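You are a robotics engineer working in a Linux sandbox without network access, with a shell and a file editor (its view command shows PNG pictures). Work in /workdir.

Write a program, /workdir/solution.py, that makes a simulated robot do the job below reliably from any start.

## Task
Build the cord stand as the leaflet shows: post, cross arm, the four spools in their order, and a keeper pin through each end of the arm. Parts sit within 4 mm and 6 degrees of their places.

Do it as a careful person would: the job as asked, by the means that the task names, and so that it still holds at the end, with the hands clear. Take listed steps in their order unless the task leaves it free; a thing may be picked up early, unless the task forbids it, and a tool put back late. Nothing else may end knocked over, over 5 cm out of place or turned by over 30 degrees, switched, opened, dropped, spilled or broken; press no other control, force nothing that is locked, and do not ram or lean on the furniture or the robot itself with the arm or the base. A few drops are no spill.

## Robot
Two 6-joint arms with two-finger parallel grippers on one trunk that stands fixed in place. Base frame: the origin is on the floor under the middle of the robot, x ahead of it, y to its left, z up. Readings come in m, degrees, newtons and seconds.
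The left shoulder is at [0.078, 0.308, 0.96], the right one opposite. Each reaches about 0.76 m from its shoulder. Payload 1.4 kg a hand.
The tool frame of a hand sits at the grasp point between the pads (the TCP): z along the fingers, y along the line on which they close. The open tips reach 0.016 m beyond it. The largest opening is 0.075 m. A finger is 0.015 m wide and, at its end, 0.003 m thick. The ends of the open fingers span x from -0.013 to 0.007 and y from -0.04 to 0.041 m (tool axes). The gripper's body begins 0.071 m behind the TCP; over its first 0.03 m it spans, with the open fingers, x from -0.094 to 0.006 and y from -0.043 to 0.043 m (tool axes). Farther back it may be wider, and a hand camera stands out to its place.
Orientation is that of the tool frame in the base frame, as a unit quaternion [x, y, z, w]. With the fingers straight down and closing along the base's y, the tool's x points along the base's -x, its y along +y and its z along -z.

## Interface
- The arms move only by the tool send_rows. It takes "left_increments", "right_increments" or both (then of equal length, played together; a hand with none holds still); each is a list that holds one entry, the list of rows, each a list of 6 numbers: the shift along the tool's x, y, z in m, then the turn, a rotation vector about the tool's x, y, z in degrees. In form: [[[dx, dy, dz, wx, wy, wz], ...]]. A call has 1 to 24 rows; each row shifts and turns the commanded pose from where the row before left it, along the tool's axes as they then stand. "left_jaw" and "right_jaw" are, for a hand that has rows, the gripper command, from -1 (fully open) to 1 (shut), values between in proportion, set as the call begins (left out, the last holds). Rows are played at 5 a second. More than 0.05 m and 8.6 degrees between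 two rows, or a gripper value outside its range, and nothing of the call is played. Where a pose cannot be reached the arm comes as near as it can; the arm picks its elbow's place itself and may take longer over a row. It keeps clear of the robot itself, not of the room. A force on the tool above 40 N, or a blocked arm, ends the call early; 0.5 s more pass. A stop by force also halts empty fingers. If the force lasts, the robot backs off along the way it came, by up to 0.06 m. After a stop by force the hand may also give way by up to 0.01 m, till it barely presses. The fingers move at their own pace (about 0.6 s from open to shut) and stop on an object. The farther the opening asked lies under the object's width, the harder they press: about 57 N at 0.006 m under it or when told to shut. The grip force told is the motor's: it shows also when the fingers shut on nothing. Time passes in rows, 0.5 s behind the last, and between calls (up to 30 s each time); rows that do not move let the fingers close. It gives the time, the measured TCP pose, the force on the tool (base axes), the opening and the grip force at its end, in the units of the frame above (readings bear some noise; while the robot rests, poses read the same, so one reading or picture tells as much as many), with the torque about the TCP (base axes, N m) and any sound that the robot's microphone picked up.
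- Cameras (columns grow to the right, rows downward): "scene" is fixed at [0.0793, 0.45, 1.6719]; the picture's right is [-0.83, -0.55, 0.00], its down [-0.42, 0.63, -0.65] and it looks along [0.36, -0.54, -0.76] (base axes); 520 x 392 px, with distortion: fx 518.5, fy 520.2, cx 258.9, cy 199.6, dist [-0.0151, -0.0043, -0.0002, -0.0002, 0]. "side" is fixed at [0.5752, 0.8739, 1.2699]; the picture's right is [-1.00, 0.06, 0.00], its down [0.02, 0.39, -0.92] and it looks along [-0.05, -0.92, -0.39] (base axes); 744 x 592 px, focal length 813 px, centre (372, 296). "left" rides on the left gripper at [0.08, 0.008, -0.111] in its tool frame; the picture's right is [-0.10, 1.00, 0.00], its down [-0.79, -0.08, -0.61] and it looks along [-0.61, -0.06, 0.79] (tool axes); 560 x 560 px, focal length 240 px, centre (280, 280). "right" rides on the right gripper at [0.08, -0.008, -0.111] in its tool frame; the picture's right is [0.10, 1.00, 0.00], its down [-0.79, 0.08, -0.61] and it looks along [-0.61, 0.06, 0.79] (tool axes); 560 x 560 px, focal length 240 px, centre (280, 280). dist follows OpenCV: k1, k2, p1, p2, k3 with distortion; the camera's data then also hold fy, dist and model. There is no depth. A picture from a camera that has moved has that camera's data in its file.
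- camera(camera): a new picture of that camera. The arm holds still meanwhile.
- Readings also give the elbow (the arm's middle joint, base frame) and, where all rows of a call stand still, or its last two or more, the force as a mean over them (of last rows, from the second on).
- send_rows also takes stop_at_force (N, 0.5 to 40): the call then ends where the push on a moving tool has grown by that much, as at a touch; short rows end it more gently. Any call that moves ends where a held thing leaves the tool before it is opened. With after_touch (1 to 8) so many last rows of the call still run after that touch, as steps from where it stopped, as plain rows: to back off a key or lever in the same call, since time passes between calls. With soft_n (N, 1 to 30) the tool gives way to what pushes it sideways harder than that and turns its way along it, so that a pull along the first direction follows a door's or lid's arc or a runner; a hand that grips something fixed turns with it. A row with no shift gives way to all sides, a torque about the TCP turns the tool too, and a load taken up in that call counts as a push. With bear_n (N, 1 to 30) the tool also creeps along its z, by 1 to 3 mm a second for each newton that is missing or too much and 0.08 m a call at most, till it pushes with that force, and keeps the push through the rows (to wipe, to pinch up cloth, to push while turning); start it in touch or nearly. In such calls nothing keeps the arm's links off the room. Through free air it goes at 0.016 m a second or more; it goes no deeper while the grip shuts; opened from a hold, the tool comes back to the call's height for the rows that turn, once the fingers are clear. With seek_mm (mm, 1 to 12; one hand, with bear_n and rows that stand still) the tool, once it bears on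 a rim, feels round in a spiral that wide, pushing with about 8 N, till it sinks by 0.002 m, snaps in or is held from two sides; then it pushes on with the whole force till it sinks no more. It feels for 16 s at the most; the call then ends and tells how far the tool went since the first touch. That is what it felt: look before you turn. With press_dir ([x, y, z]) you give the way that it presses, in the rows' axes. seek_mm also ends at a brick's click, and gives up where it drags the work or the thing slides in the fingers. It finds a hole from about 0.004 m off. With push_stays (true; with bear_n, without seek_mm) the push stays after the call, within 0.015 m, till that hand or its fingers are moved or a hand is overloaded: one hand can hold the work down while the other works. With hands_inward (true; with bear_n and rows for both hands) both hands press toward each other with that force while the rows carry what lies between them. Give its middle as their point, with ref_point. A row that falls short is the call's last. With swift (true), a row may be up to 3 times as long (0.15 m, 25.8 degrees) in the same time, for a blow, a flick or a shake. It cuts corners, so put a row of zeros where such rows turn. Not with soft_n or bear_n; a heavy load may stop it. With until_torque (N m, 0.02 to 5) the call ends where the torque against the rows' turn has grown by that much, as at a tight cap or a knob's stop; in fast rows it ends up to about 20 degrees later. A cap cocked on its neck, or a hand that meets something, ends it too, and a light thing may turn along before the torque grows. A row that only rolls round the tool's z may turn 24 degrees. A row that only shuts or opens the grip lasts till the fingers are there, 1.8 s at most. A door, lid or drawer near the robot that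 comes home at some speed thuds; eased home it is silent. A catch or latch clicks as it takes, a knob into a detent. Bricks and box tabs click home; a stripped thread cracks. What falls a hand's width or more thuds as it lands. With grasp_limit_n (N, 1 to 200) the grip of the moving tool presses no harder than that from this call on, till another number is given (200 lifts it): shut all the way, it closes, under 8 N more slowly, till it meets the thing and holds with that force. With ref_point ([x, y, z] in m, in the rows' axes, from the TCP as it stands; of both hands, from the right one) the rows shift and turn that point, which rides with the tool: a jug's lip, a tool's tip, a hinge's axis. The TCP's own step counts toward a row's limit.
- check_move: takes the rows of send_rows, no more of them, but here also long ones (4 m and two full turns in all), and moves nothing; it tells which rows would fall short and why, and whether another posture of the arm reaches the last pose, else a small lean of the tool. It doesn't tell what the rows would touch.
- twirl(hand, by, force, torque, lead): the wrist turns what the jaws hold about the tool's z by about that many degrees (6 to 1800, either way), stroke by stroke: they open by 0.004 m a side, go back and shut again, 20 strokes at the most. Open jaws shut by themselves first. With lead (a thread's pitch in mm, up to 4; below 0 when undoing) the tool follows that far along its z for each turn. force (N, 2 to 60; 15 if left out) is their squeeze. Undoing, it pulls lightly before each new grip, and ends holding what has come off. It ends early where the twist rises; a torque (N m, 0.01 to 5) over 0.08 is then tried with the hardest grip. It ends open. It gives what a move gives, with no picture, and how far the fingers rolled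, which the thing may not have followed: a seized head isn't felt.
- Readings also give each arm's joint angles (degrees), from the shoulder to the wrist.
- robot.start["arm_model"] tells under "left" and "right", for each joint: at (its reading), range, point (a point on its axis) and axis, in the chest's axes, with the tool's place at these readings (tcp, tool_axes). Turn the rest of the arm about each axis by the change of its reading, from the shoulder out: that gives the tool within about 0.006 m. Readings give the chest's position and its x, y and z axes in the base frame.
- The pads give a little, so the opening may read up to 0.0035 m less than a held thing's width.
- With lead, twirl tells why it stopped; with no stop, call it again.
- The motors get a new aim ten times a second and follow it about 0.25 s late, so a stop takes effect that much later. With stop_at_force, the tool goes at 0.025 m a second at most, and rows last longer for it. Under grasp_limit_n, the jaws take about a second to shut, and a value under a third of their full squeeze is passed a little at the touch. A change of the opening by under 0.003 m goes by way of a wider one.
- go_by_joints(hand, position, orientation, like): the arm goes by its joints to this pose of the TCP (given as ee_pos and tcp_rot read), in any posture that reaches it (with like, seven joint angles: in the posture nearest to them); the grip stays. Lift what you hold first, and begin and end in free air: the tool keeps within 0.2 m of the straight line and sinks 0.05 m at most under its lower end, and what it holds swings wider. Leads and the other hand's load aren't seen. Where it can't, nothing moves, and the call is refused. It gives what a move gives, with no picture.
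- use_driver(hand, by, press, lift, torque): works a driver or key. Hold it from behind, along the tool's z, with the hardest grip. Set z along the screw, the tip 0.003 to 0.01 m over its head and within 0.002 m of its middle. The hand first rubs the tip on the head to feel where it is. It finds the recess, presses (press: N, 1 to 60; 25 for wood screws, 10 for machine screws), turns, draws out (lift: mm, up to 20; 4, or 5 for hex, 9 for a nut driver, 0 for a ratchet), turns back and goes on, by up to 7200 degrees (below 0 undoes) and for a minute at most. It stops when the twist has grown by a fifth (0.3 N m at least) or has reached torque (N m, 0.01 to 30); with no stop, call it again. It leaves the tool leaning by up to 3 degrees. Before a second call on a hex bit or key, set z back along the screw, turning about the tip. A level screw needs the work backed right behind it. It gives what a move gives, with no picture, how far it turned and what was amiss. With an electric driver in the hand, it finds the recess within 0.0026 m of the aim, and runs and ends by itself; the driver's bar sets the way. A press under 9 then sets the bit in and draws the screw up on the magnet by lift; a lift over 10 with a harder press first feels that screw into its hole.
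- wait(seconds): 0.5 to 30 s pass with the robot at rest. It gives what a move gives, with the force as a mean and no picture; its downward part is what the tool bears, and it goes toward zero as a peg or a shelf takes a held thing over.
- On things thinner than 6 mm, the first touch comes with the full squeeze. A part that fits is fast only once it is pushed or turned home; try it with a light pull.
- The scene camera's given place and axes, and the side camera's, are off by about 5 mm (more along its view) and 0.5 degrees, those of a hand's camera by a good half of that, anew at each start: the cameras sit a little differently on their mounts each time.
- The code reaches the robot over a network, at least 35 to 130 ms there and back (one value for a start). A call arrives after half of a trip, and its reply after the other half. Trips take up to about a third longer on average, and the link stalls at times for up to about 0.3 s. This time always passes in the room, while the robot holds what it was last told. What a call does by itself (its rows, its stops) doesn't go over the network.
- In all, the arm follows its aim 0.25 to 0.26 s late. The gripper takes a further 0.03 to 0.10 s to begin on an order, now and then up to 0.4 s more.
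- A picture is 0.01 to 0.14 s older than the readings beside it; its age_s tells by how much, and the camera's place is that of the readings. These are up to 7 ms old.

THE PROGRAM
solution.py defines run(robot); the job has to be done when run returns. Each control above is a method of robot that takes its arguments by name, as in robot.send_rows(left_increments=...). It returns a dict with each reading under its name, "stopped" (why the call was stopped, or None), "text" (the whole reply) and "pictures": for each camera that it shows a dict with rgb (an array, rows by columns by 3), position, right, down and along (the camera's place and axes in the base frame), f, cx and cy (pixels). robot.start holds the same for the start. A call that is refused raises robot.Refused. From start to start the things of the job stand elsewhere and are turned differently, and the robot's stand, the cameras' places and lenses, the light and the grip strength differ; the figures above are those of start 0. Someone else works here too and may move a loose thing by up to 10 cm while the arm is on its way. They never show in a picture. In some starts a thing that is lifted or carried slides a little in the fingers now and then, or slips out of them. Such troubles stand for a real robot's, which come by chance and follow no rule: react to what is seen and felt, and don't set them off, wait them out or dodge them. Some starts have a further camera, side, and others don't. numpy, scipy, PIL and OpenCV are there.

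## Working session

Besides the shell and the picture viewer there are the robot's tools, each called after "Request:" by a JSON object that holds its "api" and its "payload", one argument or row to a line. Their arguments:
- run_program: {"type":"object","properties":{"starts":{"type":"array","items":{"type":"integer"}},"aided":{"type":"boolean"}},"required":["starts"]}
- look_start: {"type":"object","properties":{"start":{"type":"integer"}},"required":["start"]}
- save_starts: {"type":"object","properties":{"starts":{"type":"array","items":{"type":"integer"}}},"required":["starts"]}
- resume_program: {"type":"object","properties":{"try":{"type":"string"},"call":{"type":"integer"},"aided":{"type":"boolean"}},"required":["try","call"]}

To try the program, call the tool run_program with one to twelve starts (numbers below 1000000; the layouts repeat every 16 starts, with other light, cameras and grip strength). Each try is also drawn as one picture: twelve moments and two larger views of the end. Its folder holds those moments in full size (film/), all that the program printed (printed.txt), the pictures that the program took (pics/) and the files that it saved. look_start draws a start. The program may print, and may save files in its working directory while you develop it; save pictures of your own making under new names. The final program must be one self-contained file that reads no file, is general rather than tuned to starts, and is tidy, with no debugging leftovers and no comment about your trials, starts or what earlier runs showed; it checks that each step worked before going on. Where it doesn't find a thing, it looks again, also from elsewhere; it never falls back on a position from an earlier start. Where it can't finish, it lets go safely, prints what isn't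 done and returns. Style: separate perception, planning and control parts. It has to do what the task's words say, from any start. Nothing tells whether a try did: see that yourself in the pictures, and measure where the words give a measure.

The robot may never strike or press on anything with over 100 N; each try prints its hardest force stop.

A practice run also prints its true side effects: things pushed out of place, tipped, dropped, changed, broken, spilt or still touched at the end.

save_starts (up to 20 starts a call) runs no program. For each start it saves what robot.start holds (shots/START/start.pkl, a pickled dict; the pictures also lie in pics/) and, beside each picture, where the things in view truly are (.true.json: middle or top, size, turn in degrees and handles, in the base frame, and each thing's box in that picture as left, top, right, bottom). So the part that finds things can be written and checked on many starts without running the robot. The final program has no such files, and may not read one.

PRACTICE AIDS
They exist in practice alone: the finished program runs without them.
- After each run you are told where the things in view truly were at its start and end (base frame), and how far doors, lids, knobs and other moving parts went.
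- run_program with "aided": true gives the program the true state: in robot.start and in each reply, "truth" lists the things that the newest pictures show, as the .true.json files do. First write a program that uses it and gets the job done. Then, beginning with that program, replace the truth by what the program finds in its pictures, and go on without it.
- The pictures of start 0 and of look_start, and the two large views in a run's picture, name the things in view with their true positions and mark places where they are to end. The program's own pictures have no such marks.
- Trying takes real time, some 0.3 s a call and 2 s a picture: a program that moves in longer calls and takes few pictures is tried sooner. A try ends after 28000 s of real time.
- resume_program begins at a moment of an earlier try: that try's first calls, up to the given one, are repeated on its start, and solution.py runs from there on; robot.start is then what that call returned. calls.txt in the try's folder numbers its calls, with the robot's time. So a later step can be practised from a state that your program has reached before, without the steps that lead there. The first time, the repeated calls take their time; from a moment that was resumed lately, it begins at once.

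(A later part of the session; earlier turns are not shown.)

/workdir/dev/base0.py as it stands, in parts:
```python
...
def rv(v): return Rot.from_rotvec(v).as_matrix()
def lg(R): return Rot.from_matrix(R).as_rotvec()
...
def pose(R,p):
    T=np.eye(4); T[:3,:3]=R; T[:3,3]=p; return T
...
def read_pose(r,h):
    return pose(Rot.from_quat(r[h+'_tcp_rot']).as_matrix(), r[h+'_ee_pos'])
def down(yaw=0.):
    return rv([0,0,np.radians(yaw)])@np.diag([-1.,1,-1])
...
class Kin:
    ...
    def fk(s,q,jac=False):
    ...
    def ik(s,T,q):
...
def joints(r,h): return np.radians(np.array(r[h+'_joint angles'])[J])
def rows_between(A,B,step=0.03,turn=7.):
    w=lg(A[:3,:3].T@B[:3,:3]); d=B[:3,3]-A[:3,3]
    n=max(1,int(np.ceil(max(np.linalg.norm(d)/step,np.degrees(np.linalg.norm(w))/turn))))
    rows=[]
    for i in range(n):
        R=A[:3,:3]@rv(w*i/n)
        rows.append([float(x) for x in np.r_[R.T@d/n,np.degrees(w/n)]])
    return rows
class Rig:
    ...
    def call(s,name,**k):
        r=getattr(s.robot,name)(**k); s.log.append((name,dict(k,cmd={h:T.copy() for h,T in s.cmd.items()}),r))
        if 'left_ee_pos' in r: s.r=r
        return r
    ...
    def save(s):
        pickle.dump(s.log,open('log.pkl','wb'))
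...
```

Request:
{"api": "run_program", "payload": {
  "starts": [1],
  "aided": true
}}

```text
start 1: the program ran to its end; ended at 39 s after 45 calls; force stops 0; side effects: none; picture: runs/003_start1/film.png
truly, at the start (base frame, m): stand post middle [0.4, -0.175, 0.811], turned -90.0 degrees; cross arm middle [0.527, -0.272, 0.768], turned -85.0 degrees; black cord spool middle [0.328, -0.045, 0.764], turned 109.0 degrees; red cord spool middle [0.309, 0.096, 0.764], turned -125.0 degrees; green cord spool middle [0.572, 0.036, 0.773], turned -27.0 degrees; blue cord spool middle [0.345, 0.257, 0.769], turned 22.0 degrees; keeper pin middle [0.423, -0.221, 0.756], turned 45.0 degrees; keeper pin middle [0.319, -0.268, 0.759], turned 45.0 degrees; stand foot middle [0.435, -0.025, 0.767], turned -90.0 degrees; blue work board middle [0.475, -0.025, 0.756], turned -90.0 degrees
truly, at the end (base frame, m): stand post middle [0.4, -0.175, 0.811], turned -90.0 degrees; cross arm middle [0.527, -0.272, 0.768], turned -85.0 degrees; black cord spool middle [0.328, -0.045, 0.764], turned 109.0 degrees; red cord spool middle [0.309, 0.096, 0.764], turned -125.0 degrees; green cord spool middle [0.572, 0.036, 0.773], turned -27.0 degrees; blue cord spool middle [0.345, 0.257, 0.769], turned 22.0 degrees; keeper pin middle [0.422, -0.222, 0.756], turned 45.0 degrees; keeper pin middle [0.319, -0.268, 0.759], turned 45.0 degrees; stand foot middle [0.435, -0.025, 0.767], turned -90.0 degrees; blue work board middle [0.475, -0.025, 0.756], turned -90.0 degrees
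15] F [-3.2, 0.6, -0.6] q [22.4, 47.4, 0.0, 58.9, 72.3, 90.3, 21.2] []
left t 8.1 err mm [-2.8 -0.6 -6.9] deg [0.8  1.95 1.15] F [3.0, 0.7, 0.0] q [6.8, 41.4, 0.0, 73.0, 67.6, 90.6, 7.9] []
left t 9.7 err mm [ 9.5  2.5 -0.9] deg [ 0.34 -1.03 -0.34] F [1.4, 1.2, 0.5] q [8.7, 11.1, 0.0, 94.7, 73.2, 90.5, 8.4] []
left t 12.5 err mm [-3.2  2.2  3.5] deg [-0.26  0.31 -0.32] F [-3.2, 1.8, -1.0] q [19.5, 57.3, 0.0, 33.9, 55.5, 100.5, 16.0] []
left t 15.6 err mm [ 6.  -1.6 -2.1] deg [ 0.69 -0.34  0.23] F [0.7, 0.3, 1.2] q [0.6, 10.1, 0.0, 96.2, 73.2, 90.7, 0.8] []
right t 17.0 err mm [2.5 4.9 0.5] deg [ 1.15 -2.29 -0.34] F [-2.2, -0.6, -0.7] q [13.6, 37.2, 0.0, 56.9, 83.3, 89.5, 14.0] []
right t 19.0 err mm [ 19.4 -30.2  15.7] deg [ 3.56 -5.73  0.57] F [-2.5, -1.6, -1.0] q [29.1, 52.3, 0.0, 38.4, 82.6, 89.7, 28.5] []
right t 20.4 err mm [ -6.5 -44.6   9.2] deg [-0.46  1.49  0.46] F [2.2, 1.0, 0.8] q [29.1, 53.3, 0.0, 61.8, 66.4, 89.6, 28.7] []
right t 21.9 err mm [ 16.1 -33.   16.5] deg [ 3.32 -5.16  0.46] F [-3.5, -1.0, -1.0] q [29.0, 51.2, 0.0, 40.2, 82.5, 89.6, 28.6] []
right t 23.7 err mm [ -3.2 -40.1   3.9] deg [-0.11  1.6  -1.37] F [3.2, -0.2, 0.7] q [11.7, 33.4, 0.0, 76.6, 71.6, 89.7, 13.1] []
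right t 25.1 err mm [ -2.4 -17.3  13.2] deg [ 0.46 -7.11 -1.03] F [-4.6, 0.2, -1.7] q [1.3, 54.6, 0.0, 36.8, 81.5, 89.8, 2.3] []
right t 26.5 err mm [-26.  -18.3  21.6] deg [ 0.23 -1.03 -0.57] F [0.0, 0.6, -0.2] q [1.2, 61.3, 0.0, 43.4, 74.3, 89.8, 1.7] []
right t 27.9 err mm [-23.6 -21.9  14.9] deg [ 0.57 -1.95  1.03] F [-4.3, 0.0, 0.2] q [12.0, 66.2, 0.0, 37.7, 74.3, 89.7, 11.0] []
right t 30.0 err mm [-20.1 -18.4  17.5] deg [-0.11 -2.75 -1.37] F [-4.7, 0.7, 0.7] q [-10.0, 64.3, 0.0, 40.6, 72.4, 89.6, -8.5] []
right t 31.3 err mm [ 19.6 -28.6 -38.3] deg [ -1.95 -12.86  -0.57] F [-3.9, 1.0, -1.2] q [-10.3, 66.5, 0.0, 23.4, 77.0, 89.7, -9.6] []
right t 33.5 err mm [-30.  -22.1 -49.4] deg [0.34 1.15 0.69] F [0.3, -0.2, 0.7] q [1.4, 11.2, 0.0, 118.2, 51.7, 89.6, 0.7] []
right t 34.9 err mm [-29.3 -20.7 -44.6] deg [0.46 0.23 0.  ] F [0.8, -0.9, 1.2] q [1.7, 22.0, 0.0, 130.5, 27.7, 89.6, 1.7] []
right t 36.7 err mm [-23.5 -20.2 -59.1] deg [ 0.34 -1.15  0.  ] F [-0.3, 0.4, -0.7] q [1.6, 7.2, 0.0, 112.6, 59.0, 89.6, 1.6] []
right t 37.9 err mm [-31.2 -20.8 -57.3] deg [0.34 0.69 0.  ] F [-1.2, -0.2, -1.6] q [1.6, 7.2, 0.0, 112.5, 61.0, 89.6, 1.6] []
right t 38.7 err mm [-31.1 -20.8 -57.2] deg [0.34 0.57 0.  ] F [-0.8, -0.4, -1.7] q [1.6, 7.2, 0.0, 112.4, 61.0, 89.6, 1.6] []
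```

```bash
cd /workdir; ls runs/003_start1 runs/003_start1/pics | head -80; cat runs/003_start1/printed.txt | head -70; head -20 runs/003_start1/calls.txt
```

```text
runs/003_start1:
calls.txt
film
film.png
log.pkl
pics
printed.txt
solution.py

runs/003_start1/pics:
000_left.json
000_left.png
000_right.json
000_right.png
000_scene.json
000_scene.png
000_side.json
000_side.png
002_left.json
002_left.png
005_left.json
005_left.png
007_left.json
007_left.png
010_left.json
010_left.png
012_left.json
012_left.png
014_left.json
014_left.png
017_left.json
017_left.png
020_right.json
020_right.png
023_right.json
023_right.png
025_right.json
025_right.png
027_right.json
027_right.png
029_right.json
029_right.png
032_right.json
032_right.png
034_right.json
034_right.png
036_right.json
036_right.png
038_right.json
038_right.png
041_right.json
041_right.png
043_right.json
043_right.png
045_right.json
045_right.png
048_right.json
048_right.png
051_right.json
051_right.png
/workdir/runs/003_start1 ['.link', 'solution.py', 'printed.txt', 'pics'] ['Refused', 'start']
left t 2.2 err mm [-1.8 -1.1 -1.8] deg [0.69 0.8  1.37] F [1.0, 0.4, 0.4] q [9.4, 10.5, 0.0, 95.9, 74.5, 90.5, 10.8] []
clock: 2.2
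left_ee_pos: [0.3282, 0.2489, 0.9682]
left_tcp_rot: [-0.012, 1.0, 0.006, -0.007]
left_wrist_force: [1.0, 0.4, 0.4]
left_ft_torque: [0.01, 0.0, 0.0]
left_grip_width: 0.075
left_grasp_force: 0.1
left_joint angles: [9.4, 10.5, 0.0, 95.9, 74.5, 90.5, 10.8]
left_elbow: [0.1271, 0.2889, 1.2199]
right_ee_pos: [0.3365, -0.2053, 0.9697]
right_tcp_rot: [-0.004, 1.0, 0.006, 0.002]
right_wrist_force: [0.0, -0.3, -0.6]
right_ft_torque: [0.02, 0.01, 0.02]
right_grip_width: 0.075
right_grasp_force: 0.2
right_joint angles: [16.2, 13.2, 0.0, 92.1, 74.3, 89.4, 15.8]
right_elbow: [0.137, -0.2769, 1.2168]
left joints allow a turn about the tool's z of: [130.0, -110.0]
chest position: [0.0, -0.0, 0.9602]
chest axes: [[1.0, 0.0, 0.0], [0.0, 1.0, 0.0], [0.0, 0.0, 1.0]]
['stopped', 'text', 'clock', 'left_ee_pos', 'left_tcp_rot', 'left_wrist_force', 'left_ft_torque', 'left_grip_width', 'left_grasp_force', 'left_joint angles', 'left_elbow', 'right_ee_pos', 'right_tcp_rot', 'right_wrist_force', 'right_ft_torque', 'right_grip_width', 'right_grasp_force', 'right_joint angles', 'right_elbow', "left joints allow a turn about the tool's z of", 'chest position', 'chest axes', 'truth', 'pictures']
taken
['stopped', 'text', 'taken', 'truth', 'pictures']
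{'stopped': None, 'text': 'left hand would fall short: row 1 (row 1: joint 6 at its end (1 is at the shoulder); short by 0.001 m and 34.0 degrees; no clear posture reaches the last pose from here)', 'left hand would fall short': 'row 1 (row 1: joint 6 at its end (1 is at the shoulder); short by 0.001 m and 34.0 degrees; no clear posture reaches the last pose from here)', 'truth': [{'name': 'stand post', 'centre': [0.4, -0.175, 0.811], 'size': [0.022, 0.022, 0.124], 'yaw': -90.0, 'tilt': 0, 'foot_top_z': [0.749, 0.873]}, {'name': 'cross arm', 'centre': [0.527, -0.272, 0.768], 'size': [0.248, 0.034, 0.038], 'yaw': -85.0, 'tilt': 0, 'foot_top_z': [0.749, 0.787]}, {'name': 'black cord spool', 'centre': [0.328, -0.045, 0.764], 'size': [0.04, 0.048, 0.048], 'yaw': 109.0, 'tilt': 0, 'foot_top_z': [0.74, 0.788]}, {'name': 'red cord spool', 'centre': [0.309, 0.096, 0.764], 'size': [0.04, 0.048, 0.048], 'yaw': -125.0, 'tilt': 0, 'foot_top_z': [0.74, 0.788]}, {'name': 'green cord spool', 'centre': [0.572, 0.036, 0.773], 'size': [0.04, 0.048, 0.048], 'yaw': -27.0, 'tilt': 0, 'foot_top_z': [0.749, 0.797]}, {'name': 'blue cord spool', 'centre': [0.345, 0.257, 0.769], 'size': [0.04, 0.048, 0.048], 'yaw': 22.0, 'tilt': 15, 'foot_top_z': [0.739, 0.798]}, {'name': 'keeper pin', 'centre': [0.423, -0.221, 0.756], 'size': [0.013, 0.013, 0.038], 'yaw': 45.0, 'tilt': 90, 'foot_top_z': [0.749, 0.762]}, {'name': 'keeper pin', 'centre': [0.319, -0.268, 0.759], 'size': [0.013, 0.013, 0.038], 'yaw': 45.0, 'tilt': 0, 'foot_top_z': [0.74, 0.778]}, {'name': 'stand foot', 'centre': [0.435, -0.025, 0.767], 'size': [0.17, 0.12, 0.036], 'yaw': -90.0, 'tilt': 0, 'foot_top_z': [0.749, 0.785]}, {'name': 'blue work board', 'centre': [0.475, -0.025, 0.756], 'size': [0.68, 0.24, 0.033], 'yaw': -90.0, 'tilt': 0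, 'foot_top_z': [0.74, 0.773]}], 'pictures': {}}
left t 3.7 err mm [ 5.4 -2.   3.7] deg [ 0.34 -2.41  0.23] F [-2.9, -0.3, -1.7] q [7.0, 38.8, 0.0, 53.6, 85.2, 90.6, 7.1] []
left t 4.9 err mm [-5.3 -0.1 12.3] deg [0.69 0.69 0.  ] F [-0.4, 0.0, 0.9] q [6.9, 38.7, 0.0, 72.9, 69.3, 90.6, 6.9] []
left t 6.5 err mm [2.9 2.1 6. ] deg [-0.23 -1.37 -1.15] F [-3.2, 0.6, -0.6] q [22.4, 47.4, 0.0, 58.9, 72.3, 90.3, 21.2] []
left t 8.1 err mm [-2.8 -0.6 -6.9] deg [0.8  1.95 1.15] F [3.0, 0.7, 0.0] q [6.8, 41.4, 0.0, 73.0, 67.6, 90.6, 7.9] []
left t 9.7 err mm [ 9.5  2.5 -0.9] deg [ 0.34 -1.03 -0.34] F [1.4, 1.2, 0.5] q [8.7, 11.1, 0.0, 94.7, 73.2, 90.5, 8.4] []
left t 12.5 err mm [-3.2  2.2  3.5] deg [-0.26  0.31 -0.32] F [-3.2, 1.8, -1.0] q [19.5, 57.3, 0.0, 33.9, 55.5, 100.5, 16.0] []
left t 15.6 err mm [ 6.  -1.6 -2.1] deg [ 0.69 -0.34  0.23] F [0.7, 0.3, 1.2] q [0.6, 10.1, 0.0, 96.2, 73.2, 90.7, 0.8] []
right t 17.0 err mm [2.5 4.9 0.5] deg [ 1.15 -2.29 -0.34] F [-2.2, -0.6, -0.7] q [13.6, 37.2, 0.0, 56.9, 83.3, 89.5, 14.0] []
right t 19.0 err mm [ 19.4 -30.2  15.7] deg [ 3.56 -5.73  0.57] F [-2.5, -1.6, -1.0] q [29.1, 52.3, 0.0, 38.4, 82.6, 89.7, 28.5] []
right t 20.4 err mm [ -6.5 -44.6   9.2] deg [-0.46  1.49  0.46] F [2.2, 1.0, 0.8] q [29.1, 53.3, 0.0, 61.8, 66.4, 89.6, 28.7] []
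right t 21.9 err mm [ 16.1 -33.   16.5] deg [ 3.32 -5.16  0.46] F [-3.5, -1.0, -1.0] q [29.0, 51.2, 0.0, 40.2, 82.5, 89.6, 28.6] []
right t 23.7 err mm [ -3.2 -40.1   3.9] deg [-0.11  1.6  -1.37] F [3.2, -0.2, 0.7] q [11.7, 33.4, 0.0, 76.6, 71.6, 89.7, 13.1] []
right t 25.1 err mm [ -2.4 -17.3  13.2] deg [ 0.46 -7.11 -1.03] F [-4.6, 0.2, -1.7] q [1.3, 54.6, 0.0, 36.8, 81.5, 89.8, 2.3] []
right t 26.5 err mm [-26.  -18.3  21.6] deg [ 0.23 -1.03 -0.57] F [0.0, 0.6, -0.2] q [1.2, 61.3, 0.0, 43.4, 74.3, 89.8, 1.7] []
right t 27.9 err mm [-23.6 -21.9  14.9] deg [ 0.57 -1.95  1.03] F [-4.3, 0.0, 0.2] q [12.0, 66.2, 0.0, 37.7, 74.3, 89.7, 11.0] []
right t 30.0 err mm [-20.1 -18.4  17.5] deg [-0.11 -2.75 -1.37] F [-4.7, 0.7, 0.7] q [-10.0, 64.3, 0.0, 40.6, 72.4, 89.6, -8.5] []
right t 31.3 err mm [ 19.6 -28.6 -38.3] deg [ -1.95 -12.86  -0.57] F [-3.9, 1.0, -1.2] q [-10.3, 66.5, 0.0, 23.4, 77.0, 89.7, -9.6] []
right t 33.5 err mm [-30.  -22.1 -49.4] deg [0.34 1.15 0.69] F [0.3, -0.2, 0.7] q [1.4, 11.2, 0.0, 118.2, 51.7, 89.6, 0.7] []
right t 34.9 err mm [-29.3 -20.7 -44.6] deg [0.46 0.23 0.  ] F [0.8, -0.9, 1.2] q [1.7, 22.0, 0.0, 130.5, 27.7, 89.6, 1.7] []
right t 36.7 err mm [-23.5 -20.2 -59.1] deg [ 0.34 -1.15  0.  ] F [-0.3, 0.4, -0.7] q [1.6, 7.2, 0.0, 112.6, 59.0, 89.6, 1.6] []
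right t 37.9 err mm [-31.2 -20.8 -57.3] deg [0.34 0.69 0.  ] F [-1.2, -0.2, -1.6] q [1.6, 7.2, 0.0, 112.5, 61.0, 89.6, 1.6] []
right t 38.7 err mm [-31.1 -20.8 -57.2] deg [0.34 0.57 0.  ] F [-0.8, -0.4, -1.7] q [1.6, 7.2, 0.0, 112.4, 61.0, 89.6, 1.6] []
1 2.2 s send_rows
2 2.3 s camera
3 2.3 s check_move
4 3.7 s send_rows
5 3.7 s camera
6 4.9 s send_rows
7 4.9 s camera
8 6.5 s send_rows
9 6.6 s camera
10 8.1 s send_rows
11 8.2 s camera
12 9.7 s send_rows
13 9.8 s camera
14 12.5 s send_rows
15 12.6 s camera
16 15.6 s send_rows
17 17.0 s send_rows
18 17.1 s camera
19 19.0 s send_rows
20 19.1 s camera
```

View /workdir/runs/003_start1/film.png

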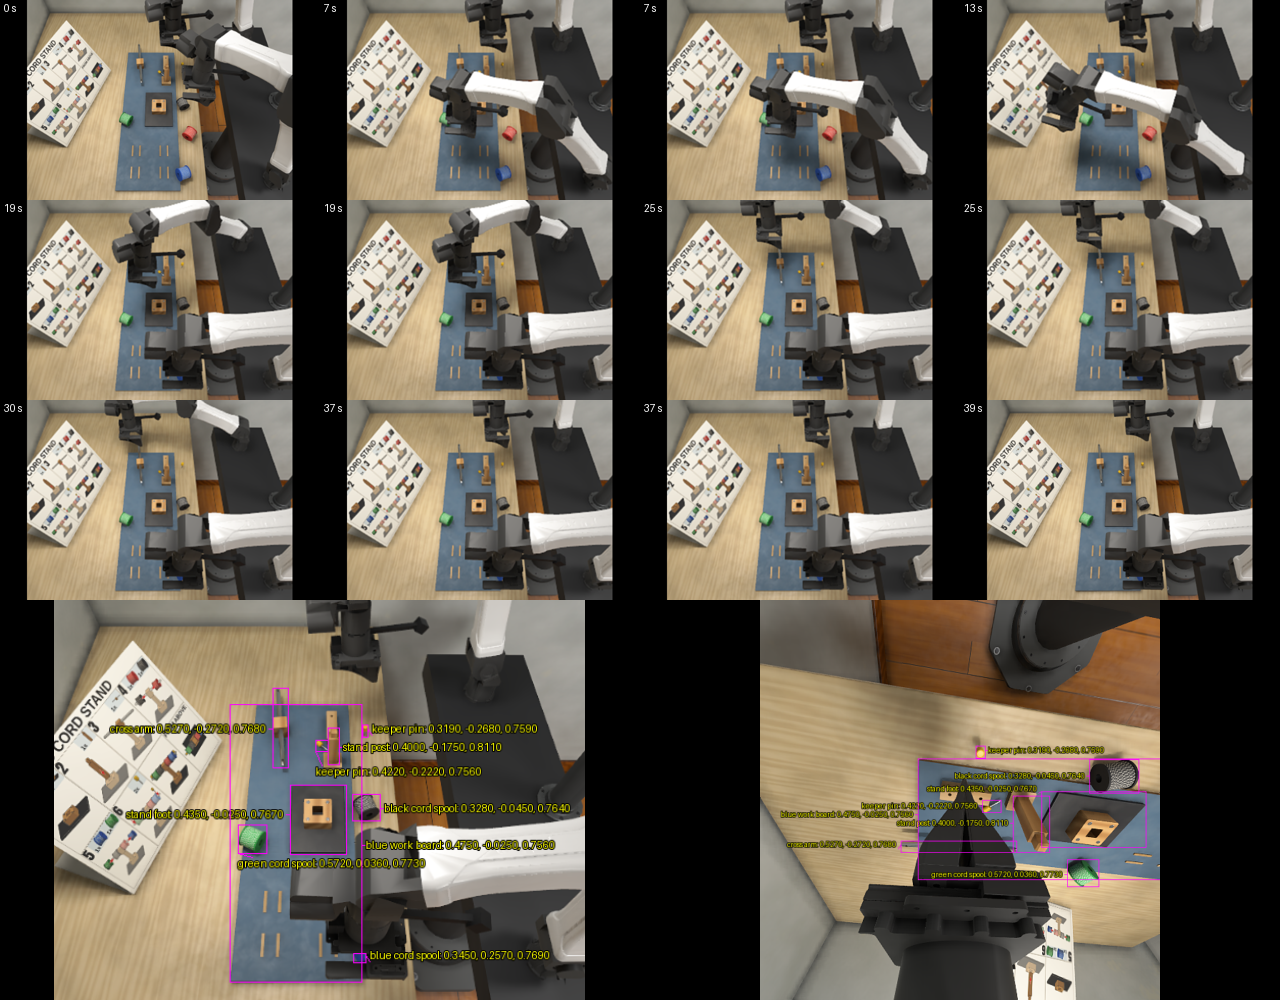

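```bash
cd /workdir; cat > dev/an1.py <<'E'
import sys; sys.path.insert(0,'dev')
from base0 import *
L=pickle.load(open('runs/003_start1/log.pkl','rb'))
prev=L[0][2]; kin={h:Kin(prev,h) for h in('left','right')}
for n,k,r in L[1:]:
    if n!='send_rows': continue
    h='left' if 'left_increments' in k else 'right'
    T=read_pose(prev,h)
    for row in k[h+'_increments'][0]:
        T=T@pose(rv(np.radians(row[3:])),row[:3])
    M=read_pose(r,h); F=kin[h].fk(joints(r,h))
    std={'stopped','text','clock','truth','pictures'}
    print(h,len(k[h+'_increments'][0]),'from measured: err',np.round((M[:3,3]-T[:3,3])*1e3,1),np.round(np.degrees(lg(M[:3,:3]@T[:3,:3].T)),2),'fk',np.round((M[:3,3]-F[:3,3])*1e3,1),np.round(np.degrees(lg(M[:3,:3]@F[:3,:3].T)),2),{a:b for a,b in r.items() if a not in std and not a.startswith(('left_','right_','chest')) and 'allow' not in a})
    prev=r
E
python3 dev/an1.py
```

```text
left 8 from measured: err [-1.8 -1.1 -1.8] [0.69 0.8  1.37] fk [-0.1  0.2 -0.4] [ 0.04  0.   -0.02] {}
left 4 from measured: err [ 7.2 -3.8  7.2] [-0.31 -3.21 -1.16] fk [-0.3  0.3 -0. ] [0.04 0.05 0.11] {}
left 3 from measured: err [-14.5   1.4   8.5] [ 0.34  3.09 -0.21] fk [ 0.4 -0.   0. ] [-0.01 -0.13  0.  ] {}
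left 5 from measured: err [ 8.2  2.2 -4.7] [-0.92 -2.06 -1.15] fk [-0.   0.3 -0.5] [0.02 0.03 0.05] {}
left 5 from measured: err [ -8.3  -2.7 -12.4] [1.04 3.32 2.3 ] fk [-0.1 -0.1  0.1] [-0.04  0.04  0.05] {}
left 5 from measured: err [9.1 6.8 2. ] [-0.45 -2.97 -1.5 ] fk [-0.1  0.3 -0.2] [ 0.    0.03 -0.05] {}
left 11 from measured: err [-12.6   1.2  -0. ] [-0.6   1.34  0.02] fk [-0.4  0.  -0.6] [0.03 0.03 0.12] {}
left 12 from measured: err [ 8.  -5.6 -6.3] [ 0.95 -0.65  0.55] fk [-0.4 -0.1 -0.5] [-0.    0.16  0.02] {}
right 4 from measured: err [2.4 4.9 0.5] [ 1.15 -2.29 -0.34] fk [-0.1 -0.  -0.5] [0.04 0.13 0.05] {}
right 7 from measured: err [ 13.9 -36.1  11.8] [ 2.38 -3.46  0.93] fk [-0.6 -0.   0. ] [ 0.07  0.01 -0.04] {'right hand out of reach, approached as far as the arm can': 'row 6 (row 6: joint 4 at its end (1 is at the shoulder); short by 0.018 m and 0.0 degrees)'}
right 4 from measured: err [-35.9 -20.6  -7.2] [-4.04  7.21 -0.09] fk [-0.  -0.2 -0.2] [-0.08 -0.    0.07] {}
right 4 from measured: err [20.  10.8  7.3] [ 3.81 -6.63 -0.02] fk [ 0.2 -0.  -0.3] [0.03 0.01 0.04] {}
right 6 from measured: err [-21.8  -7.9  -2.7] [-3.38  6.8  -1.79] fk [ 0.1  0.  -0.4] [-0.06 -0.01  0.03] {}
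right 5 from measured: err [ 3.2 25.4 12.2] [ 0.47 -8.72  0.34] fk [ 0.1 -0.2 -0.1] [ 0.04 -0.01 -0.04] {'right hand out of reach, approached as far as the arm can': 'row 4 (row 4: joint 4 at its end (1 is at the shoulder); short by 0.006 m and 0.0 degrees)'}
right 4 from measured: err [-34.6  -1.2   5.2] [-0.2   6.08  0.47] fk [ 0.1  0.2 -0.3] [ 0.01 -0.02 -0.07] {}
right 4 from measured: err [ 1.2 -3.6 -7.1] [ 0.32 -0.92  1.61] fk [ 0.6 -0.3  0.2] [-0.08 -0.23  0.03] {}
right 7 from measured: err [-0.1  3.5  4.5] [-0.64 -0.8  -2.42] fk [ 0.1 -0.1 -0.1] [-0.07 -0.01  0.12] {}
right 4 from measured: err [ 45.  -10.5 -55.7] [ -1.98 -10.08   0.76] fk [-0.1  0.7 -0.4] [0.02 0.11 0.09] {'right hand out of reach, approached as far as the arm can': 'row 3 (row 3: joint 4 at its end (1 is at the shoulder); short by 0.029 m and 0.0 degrees)'}
right 8 from measured: err [-56.2   5.3  38.9] [ 2.22 14.01  1.28] fk [ 0.   0.1 -0.1] [-0.03  0.05 -0.01] {}
right 4 from measured: err [2.7 0.9 4.6] [ 0.11 -0.91 -0.69] fk [ 0.4 -0.2  0.1] [0.07 0.03 0.  ] {}
right 6 from measured: err [  5.2   1.7 -14.5] [-0.11 -1.38 -0.01] fk [ 0.1  0.3 -0.4] [-0.08  0.05 -0.  ] {}
right 1 from measured: err [-7.7 -0.6  1.8] [0.   1.83 0.01] fk [ 0.2 -0.1 -0.5] [-0.03 -0.01  0.  ] {}
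right 1 from measured: err [0.1 0.  0.1] [-0.   -0.11 -0.  ] fk [-0.2 -0.1 -0.7] [-0.03 -0.03  0.  ] {}
```

```bash
cd /workdir; cat > dev/mont.py <<'E'
import sys,cv2,numpy as np
def mont(ims,cols,out,scale=1):
    ims=[cv2.resize(i,None,fx=scale,fy=scale,interpolation=cv2.INTER_CUBIC) if scale!=1 else i for i in ims]
    h=max(i.shape[0] for i in ims);w=max(i.shape[1] for i in ims)
    rows=(len(ims)+cols-1)//cols
    G=np.zeros((rows*h,cols*w,3),np.uint8)
    for n,i in enumerate(ims): G[n//cols*h:n//cols*h+i.shape[0],n%cols*w:n%cols*w+i.shape[1]]=i
    cv2.imwrite(out,G)
if __name__=='__main__':
    out,cols,scale=sys.argv[1],int(sys.argv[2]),float(sys.argv[3])
    ims=[]
    for f in sys.argv[4:]:
        i=cv2.imread(f); cv2.putText(i,f.split('/')[-1][:-4],(3,14),0,0.5,(0,255,255),1); ims.append(i)
    mont(ims,cols,out,scale)
E
cd runs/003_start1/pics; python3 /workdir/dev/mont.py /workdir/v/a.png 3 1 017_left.png 023_right.png 025_right.png 027_right.png 032_right.png 036_right.png 038_right.png 041_right.png 045_right.png
```

```text
(no output)
```

View /workdir/v/a.png

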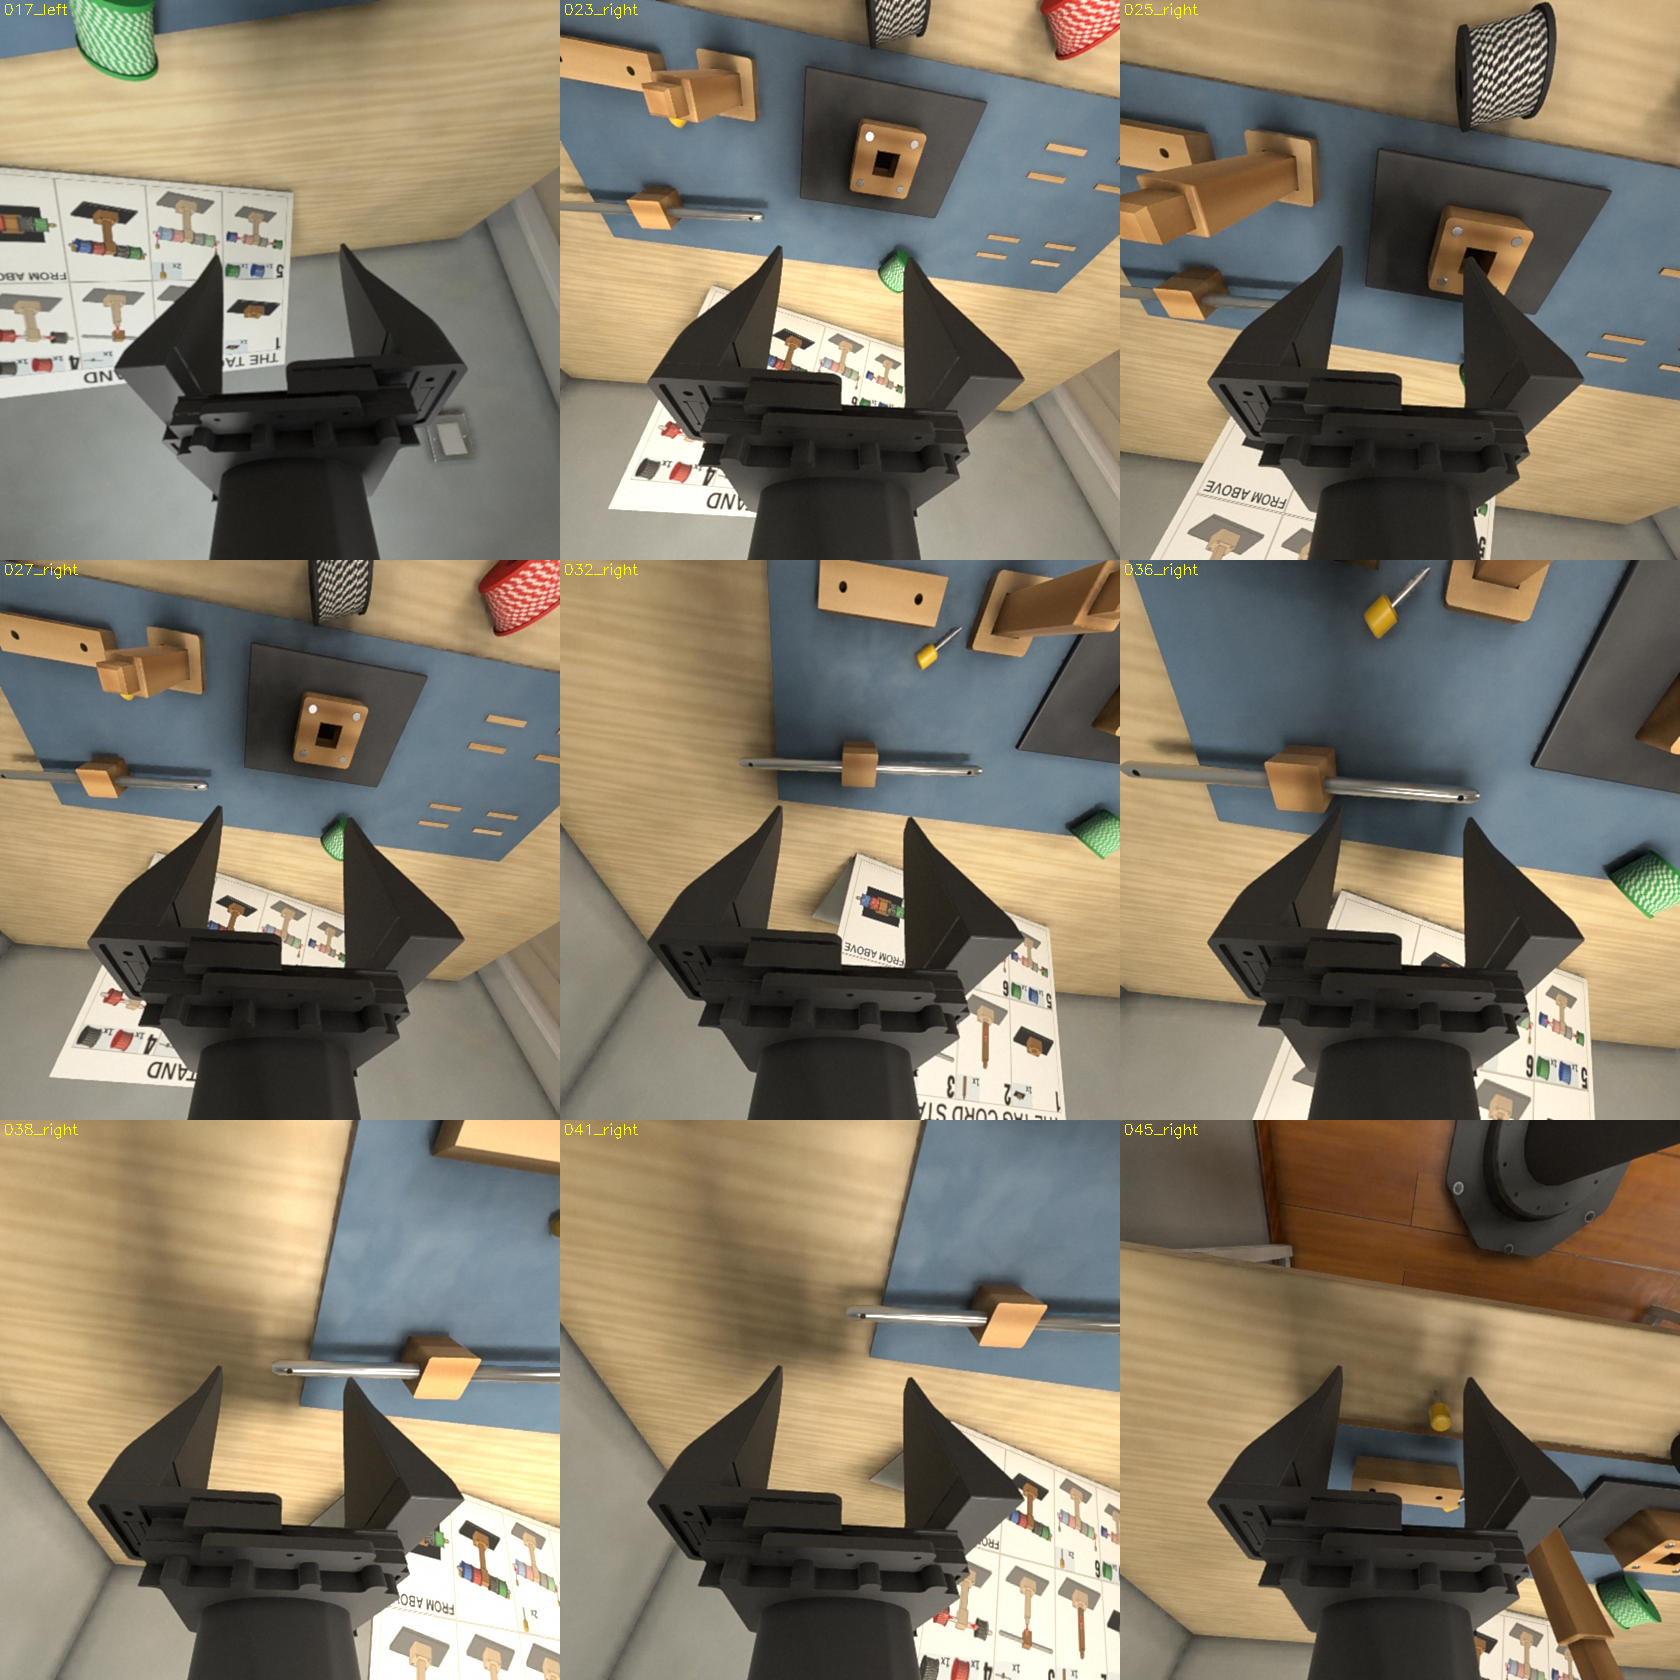

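```bash
cd /workdir; cat >> dev/base0.py <<'E'
def quat(T): return [float(x) for x in Rot.from_matrix(T[:3,:3]).as_quat()]
def tilted(p,h,tilt,yaw=0):
    az=np.degrees(np.arctan2(p[1]-(0.3 if h=='left' else -0.3),p[0]-0.06))
    return pose(down(az)@rv([0,-np.radians(tilt),0])@rv([0,0,np.radians(yaw)]),p)
def jump(g,h,T):
    g.cmd[h]=T.copy()
    return g.call('go_by_joints',hand=h,position=[float(x) for x in T[:3,3]],orientation=quat(T))
E
cat dev/base0.py > solution.py; cat >> solution.py <<'E'
def run(robot):
    g=Rig(robot); h='right'; K=g.kin[h]
    def rep(tag):
        q=K.ik(read_pose(g.r,h),joints(g.r,h)); qc=K.ik(g.cmd[h],q); M=read_pose(g.r,h)
        print(tag,g.r['clock'],'q',np.round(np.degrees(q),2),'q-qc',np.round(np.degrees(q-qc),2),'mm',np.round((M[:3,3]-g.cmd[h][:3,3])*1e3,1),g.r[h+'_wrist_force'])
        return qc
    def go(T,n=1):
        rows=rows_between(g.cmd[h],T); g.cmd[h]=T.copy()
        g.call('send_rows',**{h+'_increments':[rows]})
    try:
        jump(g,'left',tilted([0.3,0.4,0.97],'left',0))
        for p,t in (([0.40,-0.2,0.95],20),([0.45,-0.05,0.93],35),([0.35,-0.35,0.85],0)):
            r=jump(g,h,tilted(p,h,t)); rep('jump')
            for i in range(4):
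                g.call('wait',seconds=0.5); qc=rep('wait')
        jump(g,h,tilted([0.42,-0.1,0.95],h,25)); g.call('wait',seconds=2); qc=rep('jump')
        for sgn,n in ((1,10),(-1,20),(1,10)):
            for i in range(n):
                qc=qc+sgn*np.radians([0.3,0.3,0.3,0.4,0.4,0.4])
                go(K.fk(qc)); rep('step')
                if i%5==4:
                    g.call('wait',seconds=1.5); rep('   wait')
    finally:
        g.save()
E
```

```text
(no output)
```

Request:
{"api": "run_program", "payload": {
  "starts": [1],
  "aided": true
}}

```text
start 1: the program ran to its end; ended at 69 s after 66 calls; force stops 0; side effects: none; picture: runs/004_start1/film.png
truly, at the start (base frame, m): stand post middle [0.4, -0.175, 0.811], turned -90.0 degrees; cross arm middle [0.527, -0.272, 0.768], turned -85.0 degrees; black cord spool middle [0.328, -0.045, 0.764], turned 109.0 degrees; red cord spool middle [0.309, 0.096, 0.764], turned -125.0 degrees; green cord spool middle [0.572, 0.036, 0.773], turned -27.0 degrees; blue cord spool middle [0.345, 0.257, 0.769], turned 22.0 degrees; keeper pin middle [0.423, -0.221, 0.756], turned 45.0 degrees; keeper pin middle [0.319, -0.268, 0.759], turned 45.0 degrees; stand foot middle [0.435, -0.025, 0.767], turned -90.0 degrees; blue work board middle [0.475, -0.025, 0.756], turned -90.0 degrees
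truly, at the end (base frame, m): stand post middle [0.4, -0.168, 0.812], turned -90.0 degrees; cross arm middle [0.527, -0.272, 0.768], turned -85.0 degrees; black cord spool middle [0.328, -0.045, 0.764], turned 109.0 degrees; red cord spool middle [0.309, 0.096, 0.764], turned -125.0 degrees; green cord spool middle [0.572, 0.036, 0.773], turned -27.0 degrees; blue cord spool middle [0.345, 0.257, 0.769], turned 22.0 degrees; keeper pin middle [0.422, -0.222, 0.756], turned 45.0 degrees; keeper pin middle [0.319, -0.268, 0.759], turned 45.0 degrees; stand foot middle [0.435, -0.025, 0.767], turned -90.0 degrees; blue work board middle [0.475, -0.025, 0.756], turned -90.0 degrees; cord stand leaflet middle [0.831, -0.081, 0.873], turned -109.0 degrees
0.9  0.52 0.49] mm [ -6.1  -2.3 -16.3] [0.9, 0.3, -1.2]
   wait 50.8 q [27.84 17.47 91.38 44.11 88.58 -1.49] q-qc [0.28 1.5  0.74 0.71 0.58 0.5 ] mm [ -5.7  -2.1 -15.8] [0.3, 0.2, -0.4]
step 51.5 q [27.64 17.44 91.1  44.14 88.31 -1.65] q-qc [0.38 1.76 0.77 1.13 0.72 0.74] mm [ -7.4  -2.4 -18.5] [0.7, 0.8, -0.7]
step 52.4 q [27.48 16.93 91.33 43.3  88.06 -2.06] q-qc [0.51 1.56 1.3  0.7  0.86 0.74] mm [ -8.   -2.  -19.8] [-1.0, 0.9, -0.4]
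step 53.1 q [26.96 16.68 90.64 43.29 87.25 -2.66] q-qc [0.3  1.61 0.91 1.09 0.45 0.53] mm [ -7.5  -2.2 -18.6] [0.8, 0.5, -1.5]
step 53.9 q [26.67 16.53 90.21 43.03 87.03 -2.94] q-qc [0.31 1.75 0.78 1.22 0.64 0.66] mm [ -7.1  -2.5 -19.3] [0.4, -0.5, -1.0]
step 54.7 q [26.43 16.03 90.28 42.2  86.68 -3.13] q-qc [0.37 1.56 1.15 0.8  0.69 0.86] mm [ -7.1  -1.8 -19.7] [0.2, 0.1, -0.1]
   wait 56.7 q [26.37 15.98 90.1  42.17 86.58 -3.19] q-qc [0.31 1.51 0.96 0.77 0.58 0.81] mm [ -6.2  -1.6 -18.2] [-0.7, 0.4, 0.4]
step 57.5 q [26.4  15.99 90.11 42.16 86.56 -3.27] q-qc [0.04 1.22 0.67 0.36 0.17 0.33] mm [ -3.3  -1.6 -13.5] [0.3, -0.7, -1.8]
step 58.2 q [26.51 15.97 90.13 42.15 86.62 -3.18] q-qc [-0.15  0.9   0.4  -0.05 -0.18  0.02] mm [-0.7 -1.  -8.8] [0.1, -1.1, -1.3]
step 59.0 q [26.71 15.98 90.15 42.13 86.7  -3.12] q-qc [-0.25  0.61  0.11 -0.47 -0.5  -0.32] mm [ 1.8  0.1 -4.3] [0.9, -0.1, -0.1]
step 59.8 q [26.8  15.98 90.2  42.11 86.99 -2.99] q-qc [-0.46  0.31 -0.14 -0.89 -0.61 -0.59] mm [4.8 0.  0. ] [1.3, 0.2, 1.2]
step 60.5 q [27.09 15.96 90.29 42.3  87.21 -2.74] q-qc [-0.47 -0.01 -0.35 -1.11 -0.79 -0.75] mm [6.1 1.1 3.8] [0.6, 0.6, 0.1]
   wait 62.6 q [27.13 16.04 90.13 43.   87.24 -2.66] q-qc [-0.43  0.07 -0.51 -0.41 -0.76 -0.67] mm [4.1 0.4 3.1] [0.5, 0.2, -0.4]
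step 63.4 q [27.5  15.98 90.35 43.   87.73 -2.43] q-qc [-0.36 -0.3  -0.58 -0.8  -0.67 -0.84] mm [5.7 1.4 6.7] [0.5, 0.2, 0.2]
step 64.2 q [27.86 15.99 90.53 43.12 88.32 -1.72] q-qc [-0.3  -0.59 -0.71 -1.09 -0.48 -0.52] mm [7.1 2.4 9.7] [1.6, 0.4, 1.3]
step 64.9 q [28.2  16.   91.13 43.27 88.7  -1.32] q-qc [-0.26 -0.88 -0.41 -1.33 -0.5  -0.52] mm [ 6.7  2.6 10.2] [0.7, 0.1, 0.5]
step 65.7 q [28.43 15.99 91.23 43.95 89.   -1.11] q-qc [-0.33 -1.18 -0.6  -1.05 -0.6  -0.71] mm [ 6.7  2.3 12.9] [-0.6, -0.2, 1.7]
step 66.5 q [28.53 16.31 91.4  44.34 89.25 -0.79] q-qc [-0.53 -1.16 -0.73 -1.07 -0.75 -0.8 ] mm [ 7.9  1.7 13.4] [0.7, -0.1, 0.1]
   wait 68.5 q [28.65 16.27 91.72 44.22 89.37 -0.79] q-qc [-0.41 -1.21 -0.41 -1.18 -0.63 -0.79] mm [ 6.8  1.7 12. ] [0.3, -0.2, 0.5]
```

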